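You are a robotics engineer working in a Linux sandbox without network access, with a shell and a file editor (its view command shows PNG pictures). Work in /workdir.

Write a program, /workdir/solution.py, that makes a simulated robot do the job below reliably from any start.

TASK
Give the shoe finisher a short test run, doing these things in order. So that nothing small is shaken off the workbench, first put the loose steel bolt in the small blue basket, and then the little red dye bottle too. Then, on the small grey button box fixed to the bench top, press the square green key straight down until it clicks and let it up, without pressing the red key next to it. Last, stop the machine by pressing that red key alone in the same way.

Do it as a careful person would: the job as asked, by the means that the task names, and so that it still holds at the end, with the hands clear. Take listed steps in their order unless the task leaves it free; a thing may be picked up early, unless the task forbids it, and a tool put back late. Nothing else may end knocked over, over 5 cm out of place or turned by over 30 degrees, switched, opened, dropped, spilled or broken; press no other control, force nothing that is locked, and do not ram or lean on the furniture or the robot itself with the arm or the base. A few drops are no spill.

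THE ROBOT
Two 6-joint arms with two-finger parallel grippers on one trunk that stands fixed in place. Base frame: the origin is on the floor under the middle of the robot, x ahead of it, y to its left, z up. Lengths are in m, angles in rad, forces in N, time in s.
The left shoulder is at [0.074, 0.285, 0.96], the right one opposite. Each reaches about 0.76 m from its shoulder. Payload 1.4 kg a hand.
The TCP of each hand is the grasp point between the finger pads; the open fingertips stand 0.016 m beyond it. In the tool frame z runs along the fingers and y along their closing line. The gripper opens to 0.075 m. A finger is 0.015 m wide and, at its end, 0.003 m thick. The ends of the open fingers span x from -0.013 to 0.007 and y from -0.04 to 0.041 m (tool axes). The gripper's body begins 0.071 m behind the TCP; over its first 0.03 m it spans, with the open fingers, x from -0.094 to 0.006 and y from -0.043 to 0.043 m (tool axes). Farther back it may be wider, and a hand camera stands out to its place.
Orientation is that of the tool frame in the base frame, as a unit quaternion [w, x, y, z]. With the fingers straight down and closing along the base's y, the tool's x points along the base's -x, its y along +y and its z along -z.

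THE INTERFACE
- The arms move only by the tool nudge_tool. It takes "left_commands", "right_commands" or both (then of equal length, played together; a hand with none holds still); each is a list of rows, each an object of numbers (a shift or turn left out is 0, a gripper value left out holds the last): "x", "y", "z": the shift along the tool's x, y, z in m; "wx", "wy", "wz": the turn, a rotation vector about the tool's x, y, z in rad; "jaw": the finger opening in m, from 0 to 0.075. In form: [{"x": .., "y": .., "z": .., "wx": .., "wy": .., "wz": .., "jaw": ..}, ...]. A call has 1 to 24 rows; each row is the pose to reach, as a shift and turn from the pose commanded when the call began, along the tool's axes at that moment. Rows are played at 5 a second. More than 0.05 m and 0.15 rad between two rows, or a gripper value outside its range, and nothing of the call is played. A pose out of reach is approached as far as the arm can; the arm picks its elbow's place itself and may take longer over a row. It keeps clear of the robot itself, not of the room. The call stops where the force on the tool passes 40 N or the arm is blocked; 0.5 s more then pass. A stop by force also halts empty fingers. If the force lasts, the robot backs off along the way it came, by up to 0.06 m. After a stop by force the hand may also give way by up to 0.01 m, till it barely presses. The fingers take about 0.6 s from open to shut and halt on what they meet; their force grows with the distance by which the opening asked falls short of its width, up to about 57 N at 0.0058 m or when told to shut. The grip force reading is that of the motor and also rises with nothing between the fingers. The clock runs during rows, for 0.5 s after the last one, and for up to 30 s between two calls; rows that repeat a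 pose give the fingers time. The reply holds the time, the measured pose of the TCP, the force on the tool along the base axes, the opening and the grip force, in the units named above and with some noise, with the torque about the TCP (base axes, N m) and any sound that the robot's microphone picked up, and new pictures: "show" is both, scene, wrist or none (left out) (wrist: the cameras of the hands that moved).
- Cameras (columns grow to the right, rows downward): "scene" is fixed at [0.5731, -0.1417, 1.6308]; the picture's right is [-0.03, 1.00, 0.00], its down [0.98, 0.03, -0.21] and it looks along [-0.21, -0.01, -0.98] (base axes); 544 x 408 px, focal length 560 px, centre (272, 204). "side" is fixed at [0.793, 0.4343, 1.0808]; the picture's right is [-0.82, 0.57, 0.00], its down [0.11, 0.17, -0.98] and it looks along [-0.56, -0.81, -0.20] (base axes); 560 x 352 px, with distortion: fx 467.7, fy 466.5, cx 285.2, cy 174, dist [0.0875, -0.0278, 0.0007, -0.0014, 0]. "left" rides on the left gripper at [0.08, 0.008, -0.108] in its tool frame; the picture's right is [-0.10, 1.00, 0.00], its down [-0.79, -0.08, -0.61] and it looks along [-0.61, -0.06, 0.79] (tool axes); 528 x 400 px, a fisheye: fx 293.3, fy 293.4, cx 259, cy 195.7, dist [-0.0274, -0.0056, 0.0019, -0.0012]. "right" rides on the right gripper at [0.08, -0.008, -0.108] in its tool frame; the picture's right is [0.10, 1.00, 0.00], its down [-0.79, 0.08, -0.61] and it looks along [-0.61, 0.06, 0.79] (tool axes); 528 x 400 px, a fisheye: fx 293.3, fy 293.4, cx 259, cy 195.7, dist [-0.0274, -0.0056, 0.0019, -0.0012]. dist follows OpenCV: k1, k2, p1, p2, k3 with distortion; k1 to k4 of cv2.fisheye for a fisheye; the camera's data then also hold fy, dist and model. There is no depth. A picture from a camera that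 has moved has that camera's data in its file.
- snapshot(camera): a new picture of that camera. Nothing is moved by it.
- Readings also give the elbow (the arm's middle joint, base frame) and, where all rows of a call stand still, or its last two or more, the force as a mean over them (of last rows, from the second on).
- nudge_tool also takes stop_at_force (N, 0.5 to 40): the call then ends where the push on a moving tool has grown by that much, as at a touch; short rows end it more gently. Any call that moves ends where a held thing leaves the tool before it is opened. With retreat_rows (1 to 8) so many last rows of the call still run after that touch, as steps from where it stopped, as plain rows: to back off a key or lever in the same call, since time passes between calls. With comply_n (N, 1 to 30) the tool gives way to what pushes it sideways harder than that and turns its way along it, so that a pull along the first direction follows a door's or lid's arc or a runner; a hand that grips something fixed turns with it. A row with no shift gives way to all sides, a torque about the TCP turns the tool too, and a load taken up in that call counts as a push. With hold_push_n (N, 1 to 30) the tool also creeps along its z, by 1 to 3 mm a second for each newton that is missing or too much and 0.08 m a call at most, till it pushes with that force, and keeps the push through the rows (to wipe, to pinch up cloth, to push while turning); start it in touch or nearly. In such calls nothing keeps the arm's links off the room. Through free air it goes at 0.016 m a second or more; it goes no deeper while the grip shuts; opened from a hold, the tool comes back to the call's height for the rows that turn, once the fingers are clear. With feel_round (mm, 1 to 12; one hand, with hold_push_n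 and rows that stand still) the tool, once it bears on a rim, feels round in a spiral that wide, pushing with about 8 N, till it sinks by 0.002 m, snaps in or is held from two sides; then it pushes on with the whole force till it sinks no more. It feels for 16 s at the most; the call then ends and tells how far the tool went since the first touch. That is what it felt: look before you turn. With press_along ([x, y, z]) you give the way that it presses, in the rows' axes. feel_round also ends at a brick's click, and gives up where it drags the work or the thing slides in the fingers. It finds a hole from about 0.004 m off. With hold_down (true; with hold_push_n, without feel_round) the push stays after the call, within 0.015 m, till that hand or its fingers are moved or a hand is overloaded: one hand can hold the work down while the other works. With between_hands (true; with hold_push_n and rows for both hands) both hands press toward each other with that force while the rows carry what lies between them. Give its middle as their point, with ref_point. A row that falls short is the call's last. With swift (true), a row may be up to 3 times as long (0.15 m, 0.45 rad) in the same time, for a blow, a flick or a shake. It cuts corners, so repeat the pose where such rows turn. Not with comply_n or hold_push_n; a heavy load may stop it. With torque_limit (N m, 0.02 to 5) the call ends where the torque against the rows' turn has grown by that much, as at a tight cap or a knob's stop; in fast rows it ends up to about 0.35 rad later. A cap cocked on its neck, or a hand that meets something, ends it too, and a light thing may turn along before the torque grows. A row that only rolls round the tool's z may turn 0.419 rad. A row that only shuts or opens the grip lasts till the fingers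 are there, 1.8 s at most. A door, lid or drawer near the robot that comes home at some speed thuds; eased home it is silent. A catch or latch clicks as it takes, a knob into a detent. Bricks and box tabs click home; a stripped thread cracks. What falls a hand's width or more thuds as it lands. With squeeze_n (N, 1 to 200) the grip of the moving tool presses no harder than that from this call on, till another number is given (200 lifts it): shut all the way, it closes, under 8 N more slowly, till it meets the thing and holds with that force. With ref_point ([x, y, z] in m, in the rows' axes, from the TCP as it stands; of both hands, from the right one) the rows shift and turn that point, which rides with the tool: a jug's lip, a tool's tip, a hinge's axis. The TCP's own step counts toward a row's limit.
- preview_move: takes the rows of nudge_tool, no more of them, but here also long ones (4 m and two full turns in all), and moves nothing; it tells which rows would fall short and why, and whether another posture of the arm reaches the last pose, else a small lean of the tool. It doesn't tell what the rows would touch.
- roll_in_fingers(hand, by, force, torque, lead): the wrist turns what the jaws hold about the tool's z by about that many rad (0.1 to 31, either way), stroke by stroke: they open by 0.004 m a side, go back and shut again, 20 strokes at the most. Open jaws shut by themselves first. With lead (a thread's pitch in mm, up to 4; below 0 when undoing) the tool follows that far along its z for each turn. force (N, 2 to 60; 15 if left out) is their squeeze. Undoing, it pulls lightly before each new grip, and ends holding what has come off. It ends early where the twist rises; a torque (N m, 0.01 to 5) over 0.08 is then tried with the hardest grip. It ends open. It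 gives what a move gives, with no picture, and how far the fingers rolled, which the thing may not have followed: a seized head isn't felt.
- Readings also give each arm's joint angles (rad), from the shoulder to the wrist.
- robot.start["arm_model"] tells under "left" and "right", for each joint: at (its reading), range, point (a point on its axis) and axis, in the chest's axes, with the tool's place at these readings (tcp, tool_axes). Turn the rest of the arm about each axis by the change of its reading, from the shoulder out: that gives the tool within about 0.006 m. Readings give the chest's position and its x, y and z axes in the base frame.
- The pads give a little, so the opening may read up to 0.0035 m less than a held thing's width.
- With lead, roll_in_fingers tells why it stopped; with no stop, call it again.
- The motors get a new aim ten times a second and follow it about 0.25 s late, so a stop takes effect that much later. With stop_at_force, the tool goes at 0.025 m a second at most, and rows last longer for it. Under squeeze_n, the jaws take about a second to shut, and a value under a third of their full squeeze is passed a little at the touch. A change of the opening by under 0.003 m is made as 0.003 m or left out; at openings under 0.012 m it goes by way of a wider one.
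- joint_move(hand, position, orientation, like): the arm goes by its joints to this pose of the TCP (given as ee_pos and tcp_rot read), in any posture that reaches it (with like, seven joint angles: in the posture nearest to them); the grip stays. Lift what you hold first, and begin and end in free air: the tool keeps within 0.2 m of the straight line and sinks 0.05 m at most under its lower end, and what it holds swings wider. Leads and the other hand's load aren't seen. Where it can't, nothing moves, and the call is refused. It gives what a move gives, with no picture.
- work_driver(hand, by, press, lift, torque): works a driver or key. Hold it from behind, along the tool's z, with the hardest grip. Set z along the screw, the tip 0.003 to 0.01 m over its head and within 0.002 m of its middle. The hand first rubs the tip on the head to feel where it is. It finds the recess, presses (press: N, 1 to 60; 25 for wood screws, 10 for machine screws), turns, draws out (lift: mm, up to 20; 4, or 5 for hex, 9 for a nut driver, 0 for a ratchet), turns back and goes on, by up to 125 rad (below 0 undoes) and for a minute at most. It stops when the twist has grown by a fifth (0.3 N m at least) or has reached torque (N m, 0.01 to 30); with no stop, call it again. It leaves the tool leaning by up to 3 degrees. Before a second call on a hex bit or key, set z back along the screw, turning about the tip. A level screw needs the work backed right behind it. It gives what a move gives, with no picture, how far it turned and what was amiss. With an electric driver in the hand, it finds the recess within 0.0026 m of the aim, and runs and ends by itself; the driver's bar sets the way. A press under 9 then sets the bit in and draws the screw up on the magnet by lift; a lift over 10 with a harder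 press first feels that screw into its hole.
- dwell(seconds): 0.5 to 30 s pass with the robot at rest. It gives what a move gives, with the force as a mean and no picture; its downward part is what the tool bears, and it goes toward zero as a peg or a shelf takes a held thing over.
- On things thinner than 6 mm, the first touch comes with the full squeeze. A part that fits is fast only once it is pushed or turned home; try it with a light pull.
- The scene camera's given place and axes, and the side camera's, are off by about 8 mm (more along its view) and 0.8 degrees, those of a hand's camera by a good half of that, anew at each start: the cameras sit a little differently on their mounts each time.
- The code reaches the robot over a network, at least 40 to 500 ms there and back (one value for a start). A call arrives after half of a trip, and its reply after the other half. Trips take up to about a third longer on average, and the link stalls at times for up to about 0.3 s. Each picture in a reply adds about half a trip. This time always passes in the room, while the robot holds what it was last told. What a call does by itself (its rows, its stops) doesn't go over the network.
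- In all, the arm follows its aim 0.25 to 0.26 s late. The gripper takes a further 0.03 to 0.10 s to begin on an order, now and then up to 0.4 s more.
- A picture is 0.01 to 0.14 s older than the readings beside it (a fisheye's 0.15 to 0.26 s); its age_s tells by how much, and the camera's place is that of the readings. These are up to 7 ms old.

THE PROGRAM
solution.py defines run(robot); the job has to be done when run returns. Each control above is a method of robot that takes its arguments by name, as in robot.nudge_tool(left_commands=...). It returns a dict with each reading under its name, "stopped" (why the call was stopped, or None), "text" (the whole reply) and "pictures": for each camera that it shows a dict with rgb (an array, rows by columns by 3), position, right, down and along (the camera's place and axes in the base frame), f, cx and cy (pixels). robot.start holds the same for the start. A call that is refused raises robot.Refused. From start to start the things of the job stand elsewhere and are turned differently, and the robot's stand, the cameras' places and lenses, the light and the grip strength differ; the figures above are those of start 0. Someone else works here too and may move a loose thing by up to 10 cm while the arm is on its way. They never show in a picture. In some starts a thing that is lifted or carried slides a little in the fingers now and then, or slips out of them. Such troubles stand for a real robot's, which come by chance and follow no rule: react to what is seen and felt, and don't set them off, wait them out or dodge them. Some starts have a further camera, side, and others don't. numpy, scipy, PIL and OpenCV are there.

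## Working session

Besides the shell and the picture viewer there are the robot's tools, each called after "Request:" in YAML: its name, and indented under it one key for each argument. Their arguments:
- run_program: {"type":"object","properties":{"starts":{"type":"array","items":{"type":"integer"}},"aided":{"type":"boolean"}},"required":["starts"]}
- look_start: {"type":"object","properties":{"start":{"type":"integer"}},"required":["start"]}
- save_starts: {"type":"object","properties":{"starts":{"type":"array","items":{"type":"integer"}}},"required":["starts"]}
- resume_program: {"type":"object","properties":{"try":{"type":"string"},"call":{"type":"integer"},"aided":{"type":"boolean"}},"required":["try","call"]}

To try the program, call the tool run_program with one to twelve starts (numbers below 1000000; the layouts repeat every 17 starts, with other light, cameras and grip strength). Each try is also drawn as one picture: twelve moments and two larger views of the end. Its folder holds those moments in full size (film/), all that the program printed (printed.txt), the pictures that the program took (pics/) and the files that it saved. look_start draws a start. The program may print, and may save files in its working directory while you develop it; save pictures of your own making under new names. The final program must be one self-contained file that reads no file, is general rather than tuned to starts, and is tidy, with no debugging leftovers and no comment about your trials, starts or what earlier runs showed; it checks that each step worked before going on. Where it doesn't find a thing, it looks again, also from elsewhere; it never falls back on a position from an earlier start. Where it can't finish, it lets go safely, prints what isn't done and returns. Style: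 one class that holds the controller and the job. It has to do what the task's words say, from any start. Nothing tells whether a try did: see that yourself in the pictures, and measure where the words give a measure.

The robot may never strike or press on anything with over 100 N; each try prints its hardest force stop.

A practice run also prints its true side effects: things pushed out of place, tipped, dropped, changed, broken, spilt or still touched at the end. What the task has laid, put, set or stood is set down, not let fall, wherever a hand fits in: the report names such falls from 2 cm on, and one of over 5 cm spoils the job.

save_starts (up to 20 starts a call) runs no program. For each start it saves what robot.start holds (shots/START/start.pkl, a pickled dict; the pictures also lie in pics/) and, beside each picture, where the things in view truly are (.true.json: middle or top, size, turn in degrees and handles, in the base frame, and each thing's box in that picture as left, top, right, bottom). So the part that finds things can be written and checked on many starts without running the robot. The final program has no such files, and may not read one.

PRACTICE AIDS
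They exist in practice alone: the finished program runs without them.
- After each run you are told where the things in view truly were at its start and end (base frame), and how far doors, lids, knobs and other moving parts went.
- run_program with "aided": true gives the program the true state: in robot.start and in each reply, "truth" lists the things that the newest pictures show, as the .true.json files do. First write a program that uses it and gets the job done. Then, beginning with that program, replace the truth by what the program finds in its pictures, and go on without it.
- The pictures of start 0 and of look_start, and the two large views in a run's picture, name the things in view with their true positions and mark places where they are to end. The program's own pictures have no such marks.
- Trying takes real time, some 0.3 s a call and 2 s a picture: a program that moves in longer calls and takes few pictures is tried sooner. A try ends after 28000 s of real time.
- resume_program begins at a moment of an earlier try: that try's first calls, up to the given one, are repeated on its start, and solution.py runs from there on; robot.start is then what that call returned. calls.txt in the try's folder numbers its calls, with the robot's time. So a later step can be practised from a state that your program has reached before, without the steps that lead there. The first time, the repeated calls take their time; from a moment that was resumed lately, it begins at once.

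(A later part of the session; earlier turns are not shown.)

Request:
run_program:
  starts: [101,102,103,104,105,106,107,108,109,110,111,112]

```text
start 101: the program ran to its end; ended at 156 s after 86 calls; force stops 0; side effects: none; picture: runs/025_start101/film.png
truly, at the start (base frame, m): bolt middle [0.328, 0.044, 0.746], turned 142.0 degrees; small basket middle [0.457, -0.112, 0.777], turned 141.0 degrees; small dye bottle middle [0.513, 0.08, 0.776], turned 90.0 degrees; green bench button middle [0.559, -0.043, 0.793], slid to -0.0 (shut 0.0, open 0.005); red bench button middle [0.559, -0.097, 0.793], slid to -0.0 (shut 0.0, open 0.005); bottle cap middle [0.513, 0.08, 0.808], turned 90.0 degrees; red isolator switch middle [0.595, -0.199, 0.84], turned to 90.0 degrees (shut 0.0, open 90.0); sanding block middle [0.64, 0.17, 0.755], turned 95.0 degrees; top narrow drawer middle [0.401, -0.095, 0.601], slid to 0.0 (shut 0.0, open 0.27); shoe finisher plug middle [0.695, -0.205, 0.85], turned -180.0 degrees; scouring sponge middle [0.66, 0.035, 0.756]
truly, at the end (base frame, m): bolt middle [0.485, -0.091, 0.75], turned -128.0 degrees; small basket middle [0.457, -0.112, 0.777], turned 141.0 degrees; small dye bottle middle [0.457, -0.113, 0.78], turned 22.0 degrees; green bench button middle [0.559, -0.043, 0.793], slid to -0.0 (shut 0.0, open 0.005); red bench button middle [0.559, -0.097, 0.793], slid to -0.0 (shut 0.0, open 0.005); bottle cap middle [0.457, -0.113, 0.812], turned 22.0 degrees; polish tin lid middle [0.595, 0.39, 0.756], turned -90.0 degrees; polish tin middle [0.595, 0.39, 0.749], turned -90.0 degrees; red isolator switch middle [0.595, -0.199, 0.84], turned to 90.0 degrees (shut 0.0, open 90.0); scouring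 sponge middle [0.605, 0.495, 0.756]; horsehair shoe brush middle [0.588, 0.578, 0.76], turned -180.0 degrees
truly, parts that move: green bench button slides from 0 (shut) to 5 (open) mm: -0 at the start, -0 to 5 on the way, -0 at the end; red bench button slides from 0 (shut) to 5 (open) mm: -0 at the start, -0 to 5 on the way, -0 at the end; red isolator switch turns from 0 (shut) to 90 (open) degrees: 90 at the start, 90 to 90 on the way, 90 at the end; top narrow drawer slides from 0 (shut) to 270 (open) mm: 0 at the start, 0 to 0 on the way, 0 at the end; second narrow drawer slides from 0 (shut) to 270 (open) mm: 0 at the start, 0 to 0 on the way, 0 at the end; sole heel turns from 0 (shut) to 50 (open) degrees: 0 at the start, 0 to 0 on the way, 0 at the end; sole waist turns from 0 (shut) to 50 (open) degrees: -0 at the start, -0 to -0 on the way, -0 at the end; sole ball turns from 0 (shut) to 50 (open) degrees: 0 at the start, 0 to 0 on the way, 0 at the end

start 102: the program ran to its end; ended at 162 s after 97 calls; force stops 0; side effects: none; picture: runs/025_start102/film.png
truly, at the start (base frame, m): bolt middle [0.468, -0.122, 0.746], turned 93.0 degrees; small basket middle [0.415, -0.241, 0.777], turned -107.0 degrees; small dye bottle middle [0.52, -0.064, 0.776], turned 90.0 degrees; green bench button middle [0.609, -0.093, 0.793], slid to -0.0 (shut 0.0, open 0.005); red bench button middle [0.609, -0.147, 0.793], slid to -0.0 (shut 0.0, open 0.005); bottle cap middle [0.52, -0.064, 0.808], turned 90.0 degrees; red isolator switch middle [0.645, -0.249, 0.84], turned to 90.0 degrees (shut 0.0, open 90.0); top narrow drawer middle [0.451, -0.145, 0.601], slid to 0.0 (shut 0.0, open 0.27)
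truly, at the end (base frame, m): bolt middle [0.401, -0.243, 0.75], turned -179.0 degrees; small basket middle [0.415, -0.241, 0.777], turned -107.0 degrees; small dye bottle middle [0.437, -0.247, 0.78], turned 128.0 degrees; green bench button middle [0.609, -0.093, 0.793], slid to -0.0 (shut 0.0, open 0.005); red bench button middle [0.609, -0.147, 0.793], slid to -0.0 (shut 0.0, open 0.005); bottle cap middle [0.437, -0.247, 0.812], turned 128.0 degrees
truly, parts that move: green bench button slides from 0 (shut) to 5 (open) mm: -0 at the start, -0 to 5 on the way, -0 at the end; red bench button slides from 0 (shut) to 5 (open) mm: -0 at the start, -0 to 5 on the way, -0 at the end; red isolator switch turns from 0 (shut) to 90 (open) degrees: 90 at the start, 90 to 90 on the way, 90 at the end; top narrow drawer slides from 0 (shut) to 270 (open) mm: 0 at the start, 0 to 0 on the way, 0 at the end; sole heel turns from 0 (shut) to 50 (open) degrees: 0 at the start, 0 to 0 on the way, 0 at the end; second narrow drawer slides from 0 (shut) to 270 (open) mm: 0 at the start, 0 to 0 on the way, 0 at the end; sole waist turns from 0 (shut) to 50 (open) degrees: -0 at the start, -0 to -0 on the way, -0 at the end; sole ball turns from 0 (shut) to 50 (open) degrees: 0 at the start, 0 to 0 on the way, 0 at the end
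Trying again: the bolt is not where it was.

start 103: the program ran to its end; ended at 154 s after 86 calls; force stops 0; side effects: none; picture: runs/025_start103/film.png
truly, at the start (base frame, m): bolt middle [0.448, -0.034, 0.746], turned -47.0 degrees; small basket middle [0.381, -0.169, 0.777], turned -13.0 degrees; small dye bottle middle [0.449, 0.08, 0.776], turned 90.0 degrees; green bench button middle [0.609, -0.043, 0.793], slid to -0.0 (shut 0.0, open 0.005); red bench button middle [0.609, -0.097, 0.793], slid to -0.0 (shut 0.0, open 0.005); bottle cap middle [0.449, 0.08, 0.808], turned 90.0 degrees; red isolator switch middle [0.645, -0.199, 0.84], turned to 90.0 degrees (shut 0.0, open 90.0); top narrow drawer middle [0.451, -0.095, 0.601], slid to 0.0 (shut 0.0, open 0.27)
truly, at the end (base frame, m): bolt middle [0.376, -0.19, 0.75], turned -14.0 degrees; small basket middle [0.381, -0.169, 0.777], turned -13.0 degrees; small dye bottle middle [0.391, -0.144, 0.78], turned 36.0 degrees; green bench button middle [0.609, -0.043, 0.793], slid to -0.0 (shut 0.0, open 0.005); red bench button middle [0.609, -0.097, 0.793], slid to -0.0 (shut 0.0, open 0.005); bottle cap middle [0.391, -0.144, 0.812], turned 36.0 degrees
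truly, parts that move: green bench button slides from 0 (shut) to 5 (open) mm: -0 at the start, -0 to 5 on the way, -0 at the end; red bench button slides from 0 (shut) to 5 (open) mm: -0 at the start, -0 to 5 on the way, -0 at the end; red isolator switch turns from 0 (shut) to 90 (open) degrees: 90 at the start, 90 to 90 on the way, 90 at the end; top narrow drawer slides from 0 (shut) to 270 (open) mm: 0 at the start, 0 to 0 on the way, 0 at the end; sole heel turns from 0 (shut) to 50 (open) degrees: 0 at the start, 0 to 0 on the way, 0 at the end; second narrow drawer slides from 0 (shut) to 270 (open) mm: 0 at the start, 0 to 0 on the way, 0 at the end; sole waist turns from 0 (shut) to 50 (open) degrees: -0 at the start, -0 to -0 on the way, -0 at the end; small spray bottle trigger turns from 0 (shut) to 20 (open) degrees: -0 at the start, -0 to -0 on the way, -0 at the end

start 104: the program ran to its end; ended at 156 s after 84 calls; force stops 0; side effects: none; picture: runs/025_start104/film.png
truly, at the start (base frame, m): bolt middle [0.522, 0.212, 0.746], turned -54.0 degrees; small basket middle [0.46, 0.112, 0.777], turned -107.0 degrees; small dye bottle middle [0.47, 0.26, 0.776], turned 90.0 degrees; green bench button middle [0.559, -0.043, 0.793], slid to -0.0 (shut 0.0, open 0.005); red bench button middle [0.559, -0.097, 0.793], slid to -0.0 (shut 0.0, open 0.005); bottle cap middle [0.47, 0.26, 0.808], turned 90.0 degrees; red isolator switch middle [0.595, -0.199, 0.84], turned to 90.0 degrees (shut 0.0, open 90.0); polish tin lid middle [0.595, 0.39, 0.756], turned -90.0 degrees; polish tin middle [0.595, 0.39, 0.749], turned -90.0 degrees; sanding block middle [0.64, 0.17, 0.755], turned 95.0 degrees; top narrow drawer middle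 [0.401, -0.095, 0.601], slid to 0.0 (shut 0.0, open 0.27)
truly, at the end (base frame, m): bolt middle [0.433, 0.122, 0.75], turned -101.0 degrees; small basket middle [0.461, 0.114, 0.777], turned -107.0 degrees; small dye bottle middle [0.478, 0.123, 0.78], turned 58.0 degrees; green bench button middle [0.559, -0.043, 0.793], slid to -0.0 (shut 0.0, open 0.005); red bench button middle [0.559, -0.097, 0.793], slid to -0.0 (shut 0.0, open 0.005); bottle cap middle [0.478, 0.123, 0.812], turned 58.0 degrees; polish tin lid middle [0.595, 0.39, 0.756], turned -90.0 degrees; polish tin middle [0.595, 0.39, 0.749], turned -90.0 degrees; scouring sponge middle [0.605, 0.495, 0.756]; red isolator switch middle [0.595, -0.199, 0.84], turned to 90.0 degrees (shut 0.0, open 90.0); horsehair shoe brush middle [0.588, 0.578, 0.76], turned -180.0 degrees
truly, parts that move: green bench button slides from 0 (shut) to 5 (open) mm: -0 at the start, -0 to 5 on the way, -0 at the end; red bench button slides from 0 (shut) to 5 (open) mm: -0 at the start, -0 to 5 on the way, -0 at the end; red isolator switch turns from 0 (shut) to 90 (open) degrees: 90 at the start, 90 to 90 on the way, 90 at the end; top narrow drawer slides from 0 (shut) to 270 (open) mm: 0 at the start, 0 to 0 on the way, 0 at the end; sole waist turns from 0 (shut) to 50 (open) degrees: -0 at the start, -0 to -0 on the way, -0 at the end; sole heel turns from 0 (shut) to 50 (open) degrees: 0 at the start, 0 to 0 on the way, 0 at the end; sole ball turns from 0 (shut) to 50 (open) degrees: 0 at the start, 0 to 0 on the way, 0 at the end; sole toe turns from 0 (shut) to 50 (open) degrees: -0 at the start, -0 to -0 on the way, -0 at the end

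start 105: the program ran to its end; ended at 178 s after 82 calls; force stops 0; side effects: none; picture: runs/025_start105/film.png
truly, at the start (base frame, m): bolt middle [0.488, -0.12, 0.746], turned -44.0 degrees; small basket middle [0.379, -0.093, 0.777], turned 98.0 degrees; small dye bottle middle [0.52, 0.056, 0.776], turned 90.0 degrees; green bench button middle [0.609, 0.007, 0.793], slid to -0.0 (shut 0.0, open 0.005); red bench button middle [0.609, -0.047, 0.793], slid to -0.0 (shut 0.0, open 0.005); bottle cap middle [0.52, 0.056, 0.808], turned 90.0 degrees; red isolator switch middle [0.645, -0.149, 0.84], turned to 90.0 degrees (shut 0.0, open 90.0)
truly, at the end (base frame, m): bolt middle [0.356, -0.096, 0.75], turned -83.0 degrees; small basket middle [0.379, -0.093, 0.777], turned 98.0 degrees; small dye bottle middle [0.407, -0.091, 0.78], turned 30.0 degrees; green bench button middle [0.609, 0.007, 0.793], slid to -0.0 (shut 0.0, open 0.005); red bench button middle [0.609, -0.047, 0.793], slid to -0.0 (shut 0.0, open 0.005); bottle cap middle [0.407, -0.091, 0.812], turned 30.0 degrees
truly, parts that move: green bench button slides from 0 (shut) to 5 (open) mm: -0 at the start, -0 to 5 on the way, -0 at the end; red bench button slides from 0 (shut) to 5 (open) mm: -0 at the start, -0 to 5 on the way, -0 at the end; red isolator switch turns from 0 (shut) to 90 (open) degrees: 90 at the start, 90 to 90 on the way, 90 at the end; top narrow drawer slides from 0 (shut) to 270 (open) mm: 0 at the start, 0 to 0 on the way, 0 at the end; second narrow drawer slides from 0 (shut) to 270 (open) mm: 0 at the start, 0 to 0 on the way, 0 at the end; sole heel turns from 0 (shut) to 50 (open) degrees: 0 at the start, 0 to 0 on the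 way, 0 at the end; sole waist turns from 0 (shut) to 50 (open) degrees: -0 at the start, -0 to -0 on the way, -0 at the end; sole ball turns from 0 (shut) to 50 (open) degrees: 0 at the start, 0 to 0 on the way, 0 at the end

start 106: the program ran to its end; ended at 241 s after 109 calls; force stops 0; side effects: none; picture: runs/025_start106/film.png
truly, at the start (base frame, m): bolt middle [0.472, 0.147, 0.746], turned 20.0 degrees; small basket middle [0.421, -0.147, 0.777], turned -121.0 degrees; small dye bottle middle [0.52, 0.157, 0.776], turned 90.0 degrees; green bench button middle [0.609, -0.093, 0.793], slid to -0.0 (shut 0.0, open 0.005); red bench button middle [0.609, -0.147, 0.793], slid to -0.0 (shut 0.0, open 0.005); red isolator switch middle [0.645, -0.249, 0.84], turned to 90.0 degrees (shut 0.0, open 90.0); bottle cap middle [0.52, 0.157, 0.808], turned 90.0 degrees; top narrow drawer middle [0.451, -0.145, 0.601], slid to 0.0 (shut 0.0, open 0.27); horsehair shoe brush middle [0.638, 0.528, 0.76], turned -180.0 degrees
truly, at the end (base frame, m): bolt middle [0.393, -0.135, 0.75], turned 46.0 degrees; small basket middle [0.421, -0.147, 0.777], turned -121.0 degrees; small dye bottle middle [0.438, -0.169, 0.78], turned -3.0 degrees; green bench button middle [0.609, -0.093, 0.793], slid to -0.0 (shut 0.0, open 0.005); red bench button middle [0.609, -0.147, 0.793], slid to -0.0 (shut 0.0, open 0.005); bottle cap middle [0.438, -0.169, 0.812], turned -3.0 degrees
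truly, parts that move: green bench button slides from 0 (shut) to 5 (open) mm: -0 at the start, -0 to 5 on the way, -0 at the end; red bench button slides from 0 (shut) to 5 (open) mm: -0 at the start, -0 to 5 on the way, -0 at the end; red isolator switch turns from 0 (shut) to 90 (open) degrees: 90 at the start, 90 to 90 on the way, 90 at the end; top narrow drawer slides from 0 (shut) to 270 (open) mm: 0 at the start, 0 to 0 on the way, 0 at the end; sole waist turns from 0 (shut) to 50 (open) degrees: -0 at the start, -0 to -0 on the way, -0 at the end; sole ball turns from 0 (shut) to 50 (open) degrees: 0 at the start, 0 to 0 on the way, 0 at the end; sole heel turns from 0 (shut) to 50 (open) degrees: 0 at the start, 0 to 0 on the way, 0 at the end; sole toe turns from 0 (shut) to 50 (open) degrees: -0 at the start, -0 to -0 on the way, -0 at the end
Trying again: the bolt is not where it was.

start 107: the program ran to its end; ended at 136 s after 86 calls; force stops 0; side effects: none; picture: runs/025_start107/film.png
truly, at the start (base frame, m): bolt middle [0.519, -0.095, 0.746], turned -40.0 degrees; small basket middle [0.438, -0.212, 0.777], turned -114.0 degrees; small dye bottle middle [0.52, 0.001, 0.776], turned 90.0 degrees; green bench button middle [0.609, -0.093, 0.793], slid to -0.0 (shut 0.0, open 0.005); red bench button middle [0.609, -0.147, 0.793], slid to -0.0 (shut 0.0, open 0.005); bottle cap middle [0.52, 0.001, 0.808], turned 90.0 degrees; red isolator switch middle [0.645, -0.249, 0.84], turned to 90.0 degrees (shut 0.0, open 90.0); top narrow drawer middle [0.451, -0.145, 0.601], slid to 0.0 (shut 0.0, open 0.27)
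truly, at the end (base frame, m): bolt middle [0.414, -0.205, 0.75], turned -110.0 degrees; small basket middle [0.439, -0.211, 0.777], turned -113.0 degrees; small dye bottle middle [0.462, -0.22, 0.78], turned 122.0 degrees; green bench button middle [0.609, -0.093, 0.793], slid to -0.0 (shut 0.0, open 0.005); red bench button middle [0.609, -0.147, 0.793], slid to -0.0 (shut 0.0, open 0.005); bottle cap middle [0.462, -0.22, 0.812], turned 122.0 degrees
truly, parts that move: green bench button slides from 0 (shut) to 5 (open) mm: -0 at the start, -0 to 5 on the way, -0 at the end; red bench button slides from 0 (shut) to 5 (open) mm: -0 at the start, -0 to 5 on the way, -0 at the end; red isolator switch turns from 0 (shut) to 90 (open) degrees: 90 at the start, 90 to 90 on the way, 90 at the end; top narrow drawer slides from 0 (shut) to 270 (open) mm: 0 at the start, 0 to 0 on the way, 0 at the end; sole heel turns from 0 (shut) to 50 (open) degrees: 0 at the start, 0 to 0 on the way, 0 at the end; sole waist turns from 0 (shut) to 50 (open) degrees: -0 at the start, -0 to -0 on the way, -0 at the end; second narrow drawer slides from 0 (shut) to 270 (open) mm: 0 at the start, 0 to 0 on the way, 0 at the end; small spray bottle trigger turns from 0 (shut) to 20 (open) degrees: -0 at the start, -0 to -0 on the way, -0 at the end

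start 108: the program ran to its end; ended at 222 s after 109 calls; force stops 1, the hardest at 40 N; side effects: none; picture: runs/025_start108/film.png
truly, at the start (base frame, m): bolt middle [0.415, 0.07, 0.746], turned -16.0 degrees; small basket middle [0.496, -0.108, 0.777], turned -117.0 degrees; small dye bottle middle [0.482, 0.13, 0.776], turned 90.0 degrees; green bench button middle [0.659, 0.007, 0.793], slid to -0.0 (shut 0.0, open 0.005); red bench button middle [0.659, -0.047, 0.793], slid to -0.0 (shut 0.0, open 0.005); bottle cap middle [0.482, 0.13, 0.808], turned 90.0 degrees
truly, at the end (base frame, m): bolt middle [0.469, -0.097, 0.75], turned 70.0 degrees; small basket middle [0.496, -0.108, 0.777], turned -117.0 degrees; small dye bottle middle [0.52, -0.117, 0.78], turned 133.0 degrees; green bench button middle [0.659, 0.007, 0.793], slid to -0.0 (shut 0.0, open 0.005); red bench button middle [0.659, -0.047, 0.793], slid to -0.0 (shut 0.0, open 0.005); bottle cap middle [0.52, -0.117, 0.812], turned 133.0 degrees
truly, parts that move: green bench button slides from 0 (shut) to 5 (open) mm: -0 at the start, -0 to 5 on the way, -0 at the end; red bench button slides from 0 (shut) to 5 (open) mm: -0 at the start, -0 to 5 on the way, -0 at the end; red isolator switch turns from 0 (shut) to 90 (open) degrees: 90 at the start, 90 to 90 on the way, 90 at the end; top narrow drawer slides from 0 (shut) to 270 (open) mm: 0 at the start, 0 to 0 on the way, 0 at the end; second narrow drawer slides from 0 (shut) to 270 (open) mm: 0 at the start, 0 to 0 on the way, 0 at the end; sole heel turns from 0 (shut) to 50 (open) degrees: 0 at the start, 0 to 0 on the way, 0 at the end; sole waist turns from 0 (shut) to 50 (open) degrees: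 -0 at the start, -0 to -0 on the way, -0 at the end; small spray bottle trigger turns from 0 (shut) to 20 (open) degrees: -0 at the start, -0 to -0 on the way, -0 at the end
Trying again: stopped in row 18 (left hand): the force on the tool passed its limit at 40 N (the readings are from after the stop); the commanded pose is now the measured one.

start 109: the program ran to its end; ended at 147 s after 86 calls; force stops 0; side effects: none; picture: runs/025_start109/film.png
truly, at the start (base frame, m): bolt middle [0.402, 0.023, 0.746], turned -61.0 degrees; small basket middle [0.42, -0.125, 0.777], turned -142.0 degrees; small dye bottle middle [0.565, 0.08, 0.776], turned 90.0 degrees; green bench button middle [0.609, -0.043, 0.793], slid to -0.0 (shut 0.0, open 0.005); red bench button middle [0.609, -0.097, 0.793], slid to -0.0 (shut 0.0, open 0.005); red isolator switch middle [0.645, -0.199, 0.84], turned to 90.0 degrees (shut 0.0, open 90.0); bottle cap middle [0.565, 0.08, 0.808], turned 90.0 degrees; top narrow drawer middle [0.451, -0.095, 0.601], slid to 0.0 (shut 0.0, open 0.27); polish tin lid middle [0.645, 0.39, 0.756], turned -90.0 degrees
truly, at the end (base frame, m): bolt middle [0.413, -0.105, 0.75], turned -128.0 degrees; small basket middle [0.424, -0.122, 0.777], turned -142.0 degrees; small dye bottle middle [0.445, -0.138, 0.78], turned 69.0 degrees; green bench button middle [0.609, -0.043, 0.793], slid to -0.0 (shut 0.0, open 0.005); red bench button middle [0.609, -0.097, 0.793], slid to -0.0 (shut 0.0, open 0.005); bottle cap middle [0.445, -0.138, 0.812], turned 69.0 degrees
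truly, parts that move: green bench button slides from 0 (shut) to 5 (open) mm: -0 at the start, -0 to 5 on the way, -0 at the end; red bench button slides from 0 (shut) to 5 (open) mm: -0 at the start, -0 to 5 on the way, -0 at the end; red isolator switch turns from 0 (shut) to 90 (open) degrees: 90 at the start, 90 to 90 on the way, 90 at the end; top narrow drawer slides from 0 (shut) to 270 (open) mm: 0 at the start, 0 to 0 on the way, 0 at the end; sole heel turns from 0 (shut) to 50 (open) degrees: 0 at the start, 0 to 0 on the way, 0 at the end; second narrow drawer slides from 0 (shut) to 270 (open) mm: 0 at the start, 0 to 0 on the way, 0 at the end; sole waist turns from 0 (shut) to 50 (open) degrees: -0 at the start, -0 to -0 on the way, -0 at the end; sole ball turns from 0 (shut) to 50 (open) degrees: 0 at the start, 0 to 0 on the way, 0 at the end

start 110: the program ran to its end; ended at 172 s after 89 calls; force stops 0; side effects: none; picture: runs/025_start110/film.png
truly, at the start (base frame, m): bolt middle [0.402, 0.219, 0.746], turned 140.0 degrees; small basket middle [0.544, 0.181, 0.777], turned 40.0 degrees; small dye bottle middle [0.52, 0.323, 0.776], turned 90.0 degrees; green bench button middle [0.609, 0.007, 0.793], slid to -0.0 (shut 0.0, open 0.005); red bench button middle [0.609, -0.047, 0.793], slid to -0.0 (shut 0.0, open 0.005); bottle cap middle [0.52, 0.323, 0.808], turned 90.0 degrees; red isolator switch middle [0.645, -0.149, 0.84], turned to 90.0 degrees (shut 0.0, open 90.0); top narrow drawer middle [0.451, -0.045, 0.601], slid to 0.0 (shut 0.0, open 0.27)
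truly, at the end (base frame, m): bolt middle [0.531, 0.195, 0.75], turned -151.0 degrees; small basket middle [0.542, 0.179, 0.777], turned 40.0 degrees; small dye bottle middle [0.553, 0.157, 0.78], turned 159.0 degrees; green bench button middle [0.609, 0.007, 0.793], slid to -0.0 (shut 0.0, open 0.005); red bench button middle [0.609, -0.047, 0.793], slid to -0.0 (shut 0.0, open 0.005); bottle cap middle [0.553, 0.157, 0.812], turned 159.0 degrees
truly, parts that move: green bench button slides from 0 (shut) to 5 (open) mm: -0 at the start, -0 to 5 on the way, -0 at the end; red bench button slides from 0 (shut) to 5 (open) mm: -0 at the start, -0 to 5 on the way, -0 at the end; red isolator switch turns from 0 (shut) to 90 (open) degrees: 90 at the start, 90 to 90 on the way, 90 at the end; top narrow drawer slides from 0 (shut) to 270 (open) mm: 0 at the start, 0 to 0 on the way, 0 at the end; sole waist turns from 0 (shut) to 50 (open) degrees: -0 at the start, -0 to -0 on the way, -0 at the end; sole heel turns from 0 (shut) to 50 (open) degrees: 0 at the start, 0 to 0 on the way, 0 at the end; sole ball turns from 0 (shut) to 50 (open) degrees: 0 at the start, 0 to 0 on the way, 0 at the end; second narrow drawer slides from 0 (shut) to 270 (open) mm: 0 at the start, 0 to 0 on the way, 0 at the end

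start 111: the program ran to its end; ended at 147 s after 85 calls; force stops 0; side effects: none; picture: runs/025_start111/film.png
truly, at the start (base frame, m): bolt middle [0.479, 0.121, 0.746], turned 176.0 degrees; small basket middle [0.516, 0.015, 0.777], turned -120.0 degrees; small dye bottle middle [0.52, 0.208, 0.776], turned 90.0 degrees; green bench button middle [0.609, -0.043, 0.793], slid to -0.0 (shut 0.0, open 0.005); red bench button middle [0.609, -0.097, 0.793], slid to -0.0 (shut 0.0, open 0.005); bottle cap middle [0.52, 0.208, 0.808], turned 90.0 degrees; red isolator switch middle [0.645, -0.199, 0.84], turned to 90.0 degrees (shut 0.0, open 90.0); top narrow drawer middle [0.451, -0.095, 0.601], slid to 0.0 (shut 0.0, open 0.27)
truly, at the end (base frame, m): bolt middle [0.49, 0.023, 0.75], turned 48.0 degrees; small basket middle [0.516, 0.015, 0.777], turned -120.0 degrees; small dye bottle middle [0.534, 0.009, 0.78], turned 151.0 degrees; green bench button middle [0.609, -0.043, 0.793], slid to -0.0 (shut 0.0, open 0.005); red bench button middle [0.609, -0.097, 0.793], slid to -0.0 (shut 0.0, open 0.005)
truly, parts that move: green bench button slides from 0 (shut) to 5 (open) mm: -0 at the start, -0 to 5 on the way, -0 at the end; red bench button slides from 0 (shut) to 5 (open) mm: -0 at the start, -0 to 5 on the way, -0 at the end; red isolator switch turns from 0 (shut) to 90 (open) degrees: 90 at the start, 90 to 90 on the way, 90 at the end; top narrow drawer slides from 0 (shut) to 270 (open) mm: 0 at the start, 0 to 0 on the way, 0 at the end; sole heel turns from 0 (shut) to 50 (open) degrees: 0 at the start, 0 to 0 on the way, 0 at the end; sole waist turns from 0 (shut) to 50 (open) degrees: -0 at the start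, -0 to -0 on the way, -0 at the end; sole ball turns from 0 (shut) to 50 (open) degrees: 0 at the start, 0 to 0 on the way, 0 at the end; second narrow drawer slides from 0 (shut) to 270 (open) mm: 0 at the start, 0 to 0 on the way, 0 at the end

start 112: the program ran to its end; ended at 138 s after 82 calls; force stops 0; side effects: none; picture: runs/025_start112/film.png
truly, at the start (base frame, m): bolt middle [0.418, 0.082, 0.746], turned -23.0 degrees; small basket middle [0.352, -0.122, 0.777], turned 130.0 degrees; small dye bottle middle [0.47, 0.124, 0.776], turned 90.0 degrees; green bench button middle [0.559, -0.043, 0.793], slid to -0.0 (shut 0.0, open 0.005); red bench button middle [0.559, -0.097, 0.793], slid to -0.0 (shut 0.0, open 0.005); bottle cap middle [0.47, 0.124, 0.808], turned 90.0 degrees; red isolator switch middle [0.595, -0.199, 0.84], turned to 90.0 degrees (shut 0.0, open 90.0); top narrow drawer middle [0.401, -0.095, 0.601], slid to 0.0 (shut 0.0, open 0.27); sanding block middle [0.64, 0.17, 0.755], turned 95.0 degrees; shoe finisher plug middle [0.695, -0.205, 0.85], turned -180.0 degrees
truly, at the end (base frame, m): bolt middle [0.377, -0.115, 0.75], turned -60.0 degrees; small basket middle [0.35, -0.12, 0.777], turned 126.0 degrees; small dye bottle middle [0.329, -0.129, 0.78], turned 6.0 degrees; green bench button middle [0.559, -0.043, 0.793], slid to -0.0 (shut 0.0, open 0.005); red bench button middle [0.559, -0.097, 0.793], slid to -0.0 (shut 0.0, open 0.005); bottle cap middle [0.329, -0.129, 0.812], turned 6.0 degrees; polish tin lid middle [0.595, 0.39, 0.756], turned -90.0 degrees; red isolator switch middle [0.595, -0.199, 0.84], turned to 90.0 degrees (shut 0.0, open 90.0); polish tin middle [0.595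, 0.39, 0.749], turned -90.0 degrees; scouring sponge middle [0.605, 0.495, 0.756]; horsehair shoe brush middle [0.588, 0.578, 0.76], turned -180.0 degrees
truly, parts that move: green bench button slides from 0 (shut) to 5 (open) mm: -0 at the start, -0 to 5 on the way, -0 at the end; red bench button slides from 0 (shut) to 5 (open) mm: -0 at the start, -0 to 5 on the way, -0 at the end; red isolator switch turns from 0 (shut) to 90 (open) degrees: 90 at the start, 90 to 90 on the way, 90 at the end; top narrow drawer slides from 0 (shut) to 270 (open) mm: 0 at the start, 0 to 0 on the way, 0 at the end; sole heel turns from 0 (shut) to 50 (open) degrees: 0 at the start, 0 to 0 on the way, 0 at the end; sole waist turns from 0 (shut) to 50 (open) degrees: -0 at the start, -0 to -0 on the way, -0 at the end; second narrow drawer slides from 0 (shut) to 270 (open) mm: 0 at the start, 0 to 0 on the way, 0 at the end; sole ball turns from 0 (shut) to 50 (open) degrees: 0 at the start, 0 to 0 on the way, 0 at the end
```

```bash
cd /workdir && python dev/summ.py 024 025 | cut -c1-330; n=$(grep -n "force on the tool" runs/025_start108/log.txt | head -1 | cut -d: -f1); sed -n "$((n-12)),$((n+22))p" runs/025_start108/log.txt | cut -c1-175
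```

```text
024_start100 |17 PICK bolt r2.2 gap6.7 |35 PLACE right r1.6 |64 PICK bottle r0.3 gap24.6 |82 PLACE right r0.2 |107 PRESS_KEY green r0.8 #71FAIL #73FAIL #75FAIL !76 click |130 PRESS_KEY red r0.6 !87 click |148 WITHDRAW |151.4 cpu 13
025_start101 |17 PICK bolt l0.0 gap6.7 |41 PLACE left l6.4 |68 PICK bottle l0.5 gap25.2 |85 PLACE left l2.0 |116 PRESS_KEY green r0.5 !70 click |133 PRESS_KEY red r0.4 !82 click |152 WITHDRAW |155.9 cpu 12
025_start102 |17 PICK bolt r0.3 no-bolt <pick the bolt is not where it was> |28 SEARCH bolt |31 PICK bolt l5.3 #23FAIL gap6.5 |50 PLACE left l6.7 #29FAIL |77 PICK bottle r0.2 gap25.5 |94 PLACE right r0.1 #64FAIL #67FAIL |120 PRESS_KEY green r0.5 !81 click, click |140 PRESS_KEY red r0.5 !92 click |158 WITHDRAW |161.6 cpu 14
025_start103 |18 PICK bolt r0.1 gap6.8 |39 PLACE right r1.2 |64 PICK bottle r0.3 gap24.7 |82 PLACE right r0.2 |107 PRESS_KEY green r0.8 !70 click |131 PRESS_KEY red r0.6 !81 click |150 WITHDRAW |154.0 cpu 12
025_start104 |17 PICK bolt l0.8 #15FAIL #18FAIL gap6.6 |43 PLACE left l1.2 |69 PICK bottle l0.0 gap24.6 |89 PLACE left l0.8 |115 PRESS_KEY green r0.5 !70 click |135 PRESS_KEY red r0.3 !79 click |152 WITHDRAW |155.5 cpu 13
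025_start105 no-bolt |18 SEARCH bolt |24 PICK bolt r2.4 #14FAIL #17FAIL gap6.5 |46 PLACE right r1.2 |74 PICK bottle l0.3 gap24.7 |94 PLACE left l0.8 |126 PRESS_KEY green l0.9 !67 click |148 PRESS_KEY red r0.8 !77 click |174 WITHDRAW |178.1 cpu 11
025_start106 |18 PICK bolt l1.3 no-bolt <pick the bolt is not where it was> |38 SEARCH bolt |42 PICK bolt l1.9 gap6.7 |73 PLACE left l2.2 no-bolt |108 SEARCH bolt no-bolt no-bolt |118 PICK bottle l0.5 #58FAIL #60FAIL #62FAIL #64FAIL gap24.8 #68FAIL |149 PLACE left l4.9 |189 PRESS_KEY green r0.8 !94 click |214 PRESS_KEY red r0.6 
025_start107 |16 PICK bolt r1.0 gap6.6 |33 PLACE right r1.2 |56 PICK bottle r0.3 gap25.3 |72 PLACE right r0.2 |95 PRESS_KEY green r0.6 !66 click |112 PRESS_KEY red r0.5 !81 click |132 WITHDRAW |135.8 cpu 12
025_start108 |19 PICK bolt l0.0 gap6.9 |46 PLACE left l2.8 |84 PICK bottle r0.7 gap25.4 |112 PLACE right r0.4 |140 PRESS_KEY green l1.5 #74FAIL !81 stopped in row 18 (left han <press stopped in row 18 (left hand): the force on the to> r1.7 !95 click |198 PRESS_KEY red r1.5 !104 click |217 WITHDRAW |221.4 cpu 13
025_start109 |15 PICK bolt l0.0 gap6.8 |37 PLACE left l2.1 |61 PICK bottle l0.3 gap24.7 |80 PLACE left l4.5 |105 PRESS_KEY green r0.9 !70 click |125 PRESS_KEY red r0.6 !81 click |143 WITHDRAW |146.6 cpu 11
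025_start110 |17 PICK bolt l0.2 gap6.9 |47 PLACE left l2.1 |73 PICK bottle l0.1 gap25.4 |91 PLACE left l3.5 |118 PRESS_KEY green l0.9 nk !73 click |142 PRESS_KEY red r0.8 !84 click |168 WITHDRAW |171.9 cpu 12
025_start111 |16 PICK bolt l0.9 hid hid gap6.7 |38 PLACE left l1.6 |66 PICK bottle l0.3 gap24.6 |82 PLACE left l2.8 |106 PRESS_KEY green r1.0 !69 click |125 PRESS_KEY red r0.8 #77FAIL #79FAIL !80 click |143 WITHDRAW |146.8 cpu 12
025_start112 |16 PICK bolt l0.0 gap6.7 |38 PLACE left l1.7 |61 PICK bottle l0.1 gap25.3 |77 PLACE left l0.4 |102 PRESS_KEY green r0.5 !67 click |118 PRESS_KEY red r0.3 !77 click |135 WITHDRAW |138.3 cpu 11
 145.8   #73 move l [625.  31. 165.] err [1.5 1.1 2.3] 0.4d Fz 0.6 gap 0.0
 145.8   #74 look l FAIL d [0. 0. 0.] tip 151.8
 145.8   keys [ 9.7 -5.3 -8.2]
 149.3   #75 move l [660.3  16.   85.7] err [-0.7 -3.8  3.3] 0.5d Fz 2.1 gap 0.0
 149.3   #76 look l  d [-0.6  1.6  1.3] tip 74.8
 149.3   keys [-0.5  1.4  0.8]
 151.7   #77 move l [660.3  16.   85.7] err [3.2 0.1 2.9] 0.8d Fz 1.2 gap 0.0
 151.7   #78 look l  d [0.  0.8 0.3] tip 73.6
 151.7   keys [-0.3  1.   0.4]
 154.0   #79 move l [660.3  16.   85.7] err [ 0.8  0.3 -0.9] 0.2d Fz 0.4 gap 0.0
 154.0   #80 look l  d [-0.6  1.3  0.3] tip 69.7
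 154.0   keys [-0.   0.4  0.2]
 159.1    !! 81 nudge_tool stopped in row 18 (left hand): the force on the tool passed its limit at 40 N (the readings are from after the stop); the commanded pose is now the 
 159.1 EXC press stopped in row 18 (left hand): the force on the tool passed its limit at 40 N (the readings are from after the stop); the commanded pose is now the measured o
 161.0   #82 move l [667.6  11.3  91. ] err [-3.9  2.2 -9. ] 2.2d Fz -1.0 gap 0.0
 163.1   #83 move l [632.7  26.1 165. ] err [ 1.4  1.7 -0.3] 0.4d Fz -0.6 gap 0.0
 163.1 APPROACH green right cost 1.7 [ 0.  47.6 11.5]
 168.1   #84 move l [250.1 420.1 240.4] err [1.2 1.4 7.4] 2.1d Fz -1.5 gap 0.0
 172.6   #85 move r [625.7   3.2 165. ] err [ 3.9 -3.5  5.9] 1.0d Fz -0.7 gap 0.0
 172.6   #86 look r  d [-0.8 -9.4 -5.7] tip 149.1
 172.6   keys [ 2.4 -0.8 -1.9]
 175.8   #87 move r [660.6   9.5  86.5] err [1.4 3.4 5. ] 0.5d Fz -0.1 gap 0.0
 175.8   #88 look r  d [-0.9  2.9 -1.4] tip 73.9
 175.8   keys [ 2.  -0.4 -1.2]
 178.3   #89 move r [660.6   9.5  86.5] err [1.6 2.  4.3] 0.5d Fz 0.9 gap 0.0
 178.3   #90 look r  d [ 1.6  0.5 -1.3] tip 73.3
 178.3   keys [ 0.9  0.3 -0.8]
 180.6   #91 move r [660.6   9.5  86.5] err [ -1.2  -1.9 -10.7] 0.8d Fz -0.3 gap 0.0
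 180.6   #92 look r  d [ 0.3 -0.7 -1.2] tip 58.3
 180.6   keys [ 0.2 -0.4 -0. ]
 183.0   #93 move r [660.6   9.5  86.5] err [-0.2  0.3  0.7] 0.2d Fz -1.8 gap 0.0
 183.0   #94 look r  d [ 1.9 -1.3 -1. ] tip 69.9
 183.0   keys [ 0.1  0.6 -0.4]
 189.0    !! 95 nudge_tool None click
 189.0   #95 move r [660.6   9.5  67.5] err [-1.  -0.6 -6.4] 0.3d push 9 F [-0.9, 0.2, 10.4] dq [ -0.8  70.9  21.7  62.7 -10.8  -6.6] gap 0.0
```

```bash
cd /workdir && grep "!! 81" runs/025_start108/log.txt; grep -n "APPROACH green" runs/025_start108/log.txt; sed -n '78,84p' runs/025_start108/calls.txt | cut -c1-600; echo; n=$(grep -n "click, click" runs/025_start102/log.txt | head -1 | cut -d: -f1); sed -n "$((n-8)),$((n+5))p" runs/025_start102/log.txt | cut -c1-175; grep -h "push [0-9]* F" runs/02[45]*/log.txt | grep -v "push 0" | cut -c1-170; ls runs/025_start108/film
```

```text
 159.1    !! 81 nudge_tool stopped in row 18 (left hand): the force on the tool passed its limit at 40 N (the readings are from after the stop); the commanded pose is now the measured one click
106: 140.0 APPROACH green left cost 1.5 [-22.9  51.6   0. ]
123: 163.1 APPROACH green right cost 1.7 [ 0.  47.6 11.5]
78 152.1 s snapshot
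79 154.0 s nudge_tool
80 154.4 s snapshot
81 159.1 s nudge_tool
82 161.0 s nudge_tool
83 163.1 s nudge_tool
84 168.1 s nudge_tool

 124.5   #76 look r  d [-1.1 -5.3 -0.5] tip 148.7
 124.5   keys [ 2.1  0.3 -2.9]
 127.0   #77 move r [603.7 -95.8  87.7] err [0.1 3.4 3.2] 0.2d Fz -0.1 gap 0.0
 127.0   #78 look r  d [ 0.3  3.  -3.6] tip 69.8
 127.0   keys [ 0.9  0.6 -1.4]
 128.7   #79 move r [603.7 -95.8  87.7] err [ 0.7 -0.8 -2.2] 0.2d Fz -0.1 gap 0.0
 128.7   #80 look r  d [ 0.4  0.6 -2.6] tip 65.5
 128.7   keys [ 1.   0.9 -1.5]
 133.1    !! 81 nudge_tool None click, click
 133.1   #81 move r [603.7 -95.8  68.7] err [-4.1 -1.7 -4.3] 1.0d push 9 F [-2.4, -0.5, 10.3] dq [ 0.  64.7 22.2 14.3  6.1  1.2] gap 0.0
 135.3   #82 move r [603.7 -95.8  73.7] err [0.2 0.4 2.2] 0.4d push 0 F [-0.4, -0.4, -0.9] dq [ 1.1  7.4 -7.2  5.   5.7  1.1] gap 0.0
 136.9   #83 move r [603.7 -95.8  87.7] err [-0.6  0.6 -1.7] 0.4d Fz -1.2 gap 0.0
 138.4   #84 move r [603.1 -95.2  91. ] err [ 0.7 -0.3  1.2] 0.1d Fz -2.5 gap 0.0
 140.2   #85 move r [585.2 -99.1 165. ] err [ 1.5 -1.  -0.3] 0.2d Fz -2.5 gap 0.0
 122.8   #76 move r [ 594.1 -117.8   68.3] err [-5.3 -1.3 -2.4] 1.3d push 9 F [-8.0, -3.0, 11.1] dq [-1.4 65.8 29.8  4.2 -7.9  6.9] gap 0.0
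 140.8   #87 move r [ 594.8 -170.7   68.5] err [-4.8 -2.4 -2.5] 1.2d push 9 F [-8.9, -2.0, 12.2] dq [  1.1  65.5  21.7   7.9 -11.7  10.6] gap 0.0
 127.3   #70 move r [551.3 -47.8  68.7] err [-2.8 -1.5 -2.2] 0.6d push 9 F [0.1, 0.3, 12.4] dq [-0.2 62.6 25.9 12.5  0.7 -0.5] gap 0.0
 146.3   #82 move r [ 552.6 -101.1   68.7] err [-6.1 -2.7 -3.4] 1.3d push 9 F [-4.1, -1.8, 10.4] dq [-0.  63.5 13.7  5.2 -0.1 -3.8] gap 0.0
 133.1   #81 move r [603.7 -95.8  68.7] err [-4.1 -1.7 -4.3] 1.0d push 9 F [-2.4, -0.5, 10.3] dq [ 0.  64.7 22.2 14.3  6.1  1.2] gap 0.0
 150.9   #92 move r [ 603.2 -149.1   68.7] err [-4.4 -2.  -3.8] 1.1d push 9 F [-6.1, -1.8, 12.2] dq [-0.7 61.6 25.9  8.9 -4.5 -4.3] gap 0.0
 123.1   #70 move r [603.5 -55.6  68.3] err [-4.3 -1.  -5.2] 1.1d push 9 F [-3.6, -1.1, 11.7] dq [-2.  61.5 34.8 14.5 -4.2 -1.7] gap 0.3
 142.6   #81 move r [ 605.9 -109.9   68.5] err [-2.9 -0.8 -4.5] 0.7d push 9 F [-7.2, -3.0, 10.9] dq [-0.7 60.1 30.4 19.6  8.1 -1.2] gap 0.3
 127.1   #70 move r [559.2 -39.8  68.7] err [-4.7 -1.9 -2.8] 1.0d push 9 F [1.8, 0.9, 11.8] dq [-0.8 63.4 23.3  7.3  0.5  3.9] gap 0.0
 144.3   #79 move r [559.6 -93.   68.7] err [-6.5 -2.5 -3.2] 1.7d push 9 F [-7.5, -3.0, 10.9] dq [ -1.8  55.3  31.2 -13.   -7.4   0.7] gap 0.0
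 139.6   #67 move l [604.4  11.2  68. ] err [-4.8 -0.1 -4.3] 1.0d push 9 F [-1.5, 0.5, 13.5] dq [ 2.5 68.7 26.8 24.3 -3.1 -1.3] gap 0.0
 165.5   #77 move r [605.9 -48.2  68.3] err [-6.1 -2.3 -2.1] 1.3d push 9 F [-6.4, -3.5, 14.0] dq [-0.9 75.5 18.7  9.1  6.  -0.6] gap 0.0
 206.5   #94 move r [607.  -98.9  68.5] err [-3.  -1.5 -4.1] 0.7d push 9 F [-3.9, -1.1, 9.4] dq [-0.5 64.9 21.8 23.2 -5.6 -1.5] gap 0.0
 227.9   #104 move r [ 607.4 -154.2   68.5] err [-5.  -0.8 -4.3] 1.4d push 9 F [0.3, -0.7, 12.9] dq [-0.4 57.3 32.4  3.  17.4 -8.2] gap 0.0
 105.7   #66 move r [ 607.6 -102.    68.5] err [-4.8  0.5 -3.7] 1.4d push 9 F [1.3, -0.3, 13.2] dq [-2.4 56.2 45.9 -2.6  4.1  2.1] gap 0.0
 125.4   #81 move r [ 608.7 -155.6   68.7] err [-4.2 -1.6 -3.9] 1.0d push 9 F [-5.8, -2.4, 11.5] dq [ 1.2 60.3 28.8  8.7  2.3  0.8] gap 0.0
 189.0   #95 move r [660.6   9.5  67.5] err [-1.  -0.6 -6.4] 0.3d push 9 F [-0.9, 0.2, 10.4] dq [ -0.8  70.9  21.7  62.7 -10.8  -6.6] gap 0.0
 208.6   #104 move r [661.2 -43.1  67.9] err [-3.7 -2.3 -5.4] 1.2d push 9 F [-6.1, -1.7, 11.9] dq [ -0.3  71.1  29.3  29.2 -16.2  -2.8] gap 0.0
 117.8   #70 move r [586.4 -45.8  68. ] err [-5.9 -1.9 -3.2] 1.7d push 9 F [-3.7, -1.0, 12.2] dq [ -1.5  68.2  32.    3.8 -23.7  10.5] gap 0.0
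 136.0   #81 move r [ 588.5 -102.1   68.5] err [-4.6 -1.2 -3.2] 1.3d push 9 F [-0.8, -1.2, 12.5] dq [-1.4 62.8 32.7  6.   3.2 -7.6] gap 0.0
 135.4   #73 move l [604.8  21.1  68. ] err [-4.8  1.6 -3.6] 1.0d push 9 F [-5.2, 3.3, 12.0] dq [ 0.2 74.  19.2 21.8  4.7  4.2] gap 0.0
 160.1   #84 move r [606.1 -37.4  68.3] err [-2.3 -1.7 -4.2] 1.1d push 9 F [-8.4, -2.8, 11.5] dq [ 0.7 55.  49.4  4.6 -5.4  0.8] gap 0.0
 117.8   #69 move r [595.  -55.2  68. ] err [-5.  -2.3 -2.2] 1.3d push 9 F [-9.2, -4.3, 12.1] dq [  1.3  72.1  23.   12.4  23.9 -11.9] gap 0.0
 136.2   #80 move r [ 595.  -104.7   68.3] err [-6.8 -2.2 -2.7] 2.1d push 9 F [-8.4, -3.6, 12.1] dq [ -0.4  61.4  41.1 -14.6 -13.5   8.2] gap 0.0
 112.5   #67 move r [551.1 -45.9  68.7] err [-2.7 -1.  -3.1] 0.8d push 9 F [0.8, 1.1, 12.3] dq [ 1.1 58.4 33.7 11.5  1.7  0.2] gap 0.0
 127.9   #77 move r [551.2 -98.6  68.7] err [-4.4 -1.3 -3.5] 1.3d push 9 F [1.3, 1.4, 11.9] dq [ 1.7 54.4 34.3 -2.2 -3.5  0.3] gap 0.0
00_0s.png
01_15s.png
02_41s.png
03_53s.png
04_70s.png
05_85s.png
06_101s.png
07_124s.png
08_140s.png
09_159s.png
10_189s.png
11_222s.png
```

```bash
cd /workdir && printf 'def run(robot):\n    print({k: v for k, v in robot.start.items() if k.startswith(("right_", "left_", "heard", "stopped"))})\n' > solution.py && python - <<'E'
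import cv2,numpy as np
a=cv2.imread('/workdir/runs/025_start108/film/09_159s.png'); b=cv2.imread('/workdir/runs/025_start108/film/10_189s.png'); print(a.shape)
cv2.imwrite('/workdir/view/m.png',np.hstack([a,b]))
E
```

```text
(400, 640, 3)
```

View /workdir/view/m.png

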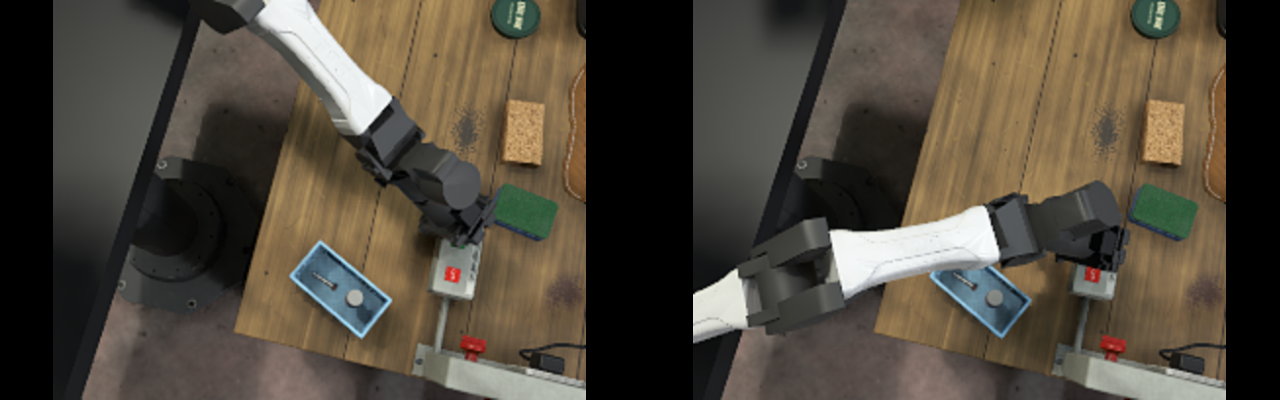

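Request:
resume_program:
  try: "025_start102"
  call: 81

```text
start 102: the program ran to its end; ended at 133 s after 0 calls; force stops 0; side effects: bench start is still touched; picture: runs/026_start102/film.png
truly, at the start (base frame, m): bolt middle [0.468, -0.122, 0.746], turned 93.0 degrees; small basket middle [0.415, -0.241, 0.777], turned -107.0 degrees; small dye bottle middle [0.52, -0.064, 0.776], turned 90.0 degrees; green bench button middle [0.609, -0.093, 0.793], slid to -0.0 (shut 0.0, open 0.005); red bench button middle [0.609, -0.147, 0.793], slid to -0.0 (shut 0.0, open 0.005); bottle cap middle [0.52, -0.064, 0.808], turned 90.0 degrees; red isolator switch middle [0.645, -0.249, 0.84], turned to 90.0 degrees (shut 0.0, open 90.0); top narrow drawer middle [0.451, -0.145, 0.601], slid to 0.0 (shut 0.0, open 0.27)
truly, at the end (base frame, m): bolt middle [0.401, -0.243, 0.75], turned -179.0 degrees; small basket middle [0.415, -0.241, 0.777], turned -107.0 degrees; small dye bottle middle [0.437, -0.247, 0.78], turned 128.0 degrees; green bench button middle [0.609, -0.093, 0.788], slid to 0.005 (shut 0.0, open 0.005); red bench button middle [0.609, -0.147, 0.793], slid to -0.0 (shut 0.0, open 0.005); scouring sponge middle [0.71, -0.015, 0.756]; red isolator switch middle [0.645, -0.249, 0.84], turned to 90.0 degrees (shut 0.0, open 90.0); shoe finisher plug middle [0.745, -0.255, 0.85], turned -180.0 degrees; bottle cap middle [0.437, -0.247, 0.812], turned 128.0 degrees; sanding block middle [0.69, 0.12, 0.755], turned 95.0 degrees; top narrow drawer middle [0.451, -0.145, 0.601], slid to 0.0 (shut 0.0, open 0.27); sole heel middle [0.81, 0.064, 0.742], turned to 0.0 degrees (shut 0.0, open 50.0); sole waist middle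 [0.81, 0.112, 0.742], turned to -0.0 degrees (shut 0.0, open 50.0); shoe finisher cord middle [0.884, -0.229, 0.756]; small spray bottle middle [0.93, -0.05, 0.852], turned -180.0 degrees; gum sole middle [0.812, 0.17, 0.742], turned 87.0 degrees
truly, parts that move: green bench button slides from 0 (shut) to 5 (open) mm: -0 at the start, -0 to 5 on the way, 5 at the end; red bench button slides from 0 (shut) to 5 (open) mm: -0 at the start, -0 to -0 on the way, -0 at the end; red isolator switch turns from 0 (shut) to 90 (open) degrees: 90 at the start, 90 to 90 on the way, 90 at the end; top narrow drawer slides from 0 (shut) to 270 (open) mm: 0 at the start, 0 to 0 on the way, 0 at the end; sole heel turns from 0 (shut) to 50 (open) degrees: 0 at the start, 0 to 0 on the way, 0 at the end; second narrow drawer slides from 0 (shut) to 270 (open) mm: 0 at the start, 0 to 0 on the way, 0 at the end; sole waist turns from 0 (shut) to 50 (open) degrees: -0 at the start, -0 to -0 on the way, -0 at the end
{'stopped': None, 'left_ee_pos': [0.2534, 0.408, 1.0138], 'left_tcp_rot': [0.074, 0.041, 0.996, 0.023], 'left_wrist_force': [-3.3, -2.2, -2.3], 'left_torque': [0.04, -0.02, 0.0], 'left_finger_gap': 0.0136, 'left_grip_force': 0.2, 'left_joint angles': [-0.431, -0.18, 0.0, 1.841, 1.328, 1.545, -0.511], 'left_elbow': [0.035, 0.2889, 1.2201], 'right_ee_pos': [0.6032, -0.098, 0.8077], 'right_tcp_rot': [0.231, -0.055, 0.97, 0.061], 'right_wrist_force': [-2.0, -1.6, 10.6], 'right_torque': [-0.07, -0.05, -0.03], 'right_finger_gap': 0.0, 'right_grip_force': 43.9, 'right_joint angles': [0.342, 1.11, 0.0, 0.848, 0.702, 1.585, 0.227], 'right_elbow': [0.3021, -0.2139, 1.0768], 'heard': 'click, click'}
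```

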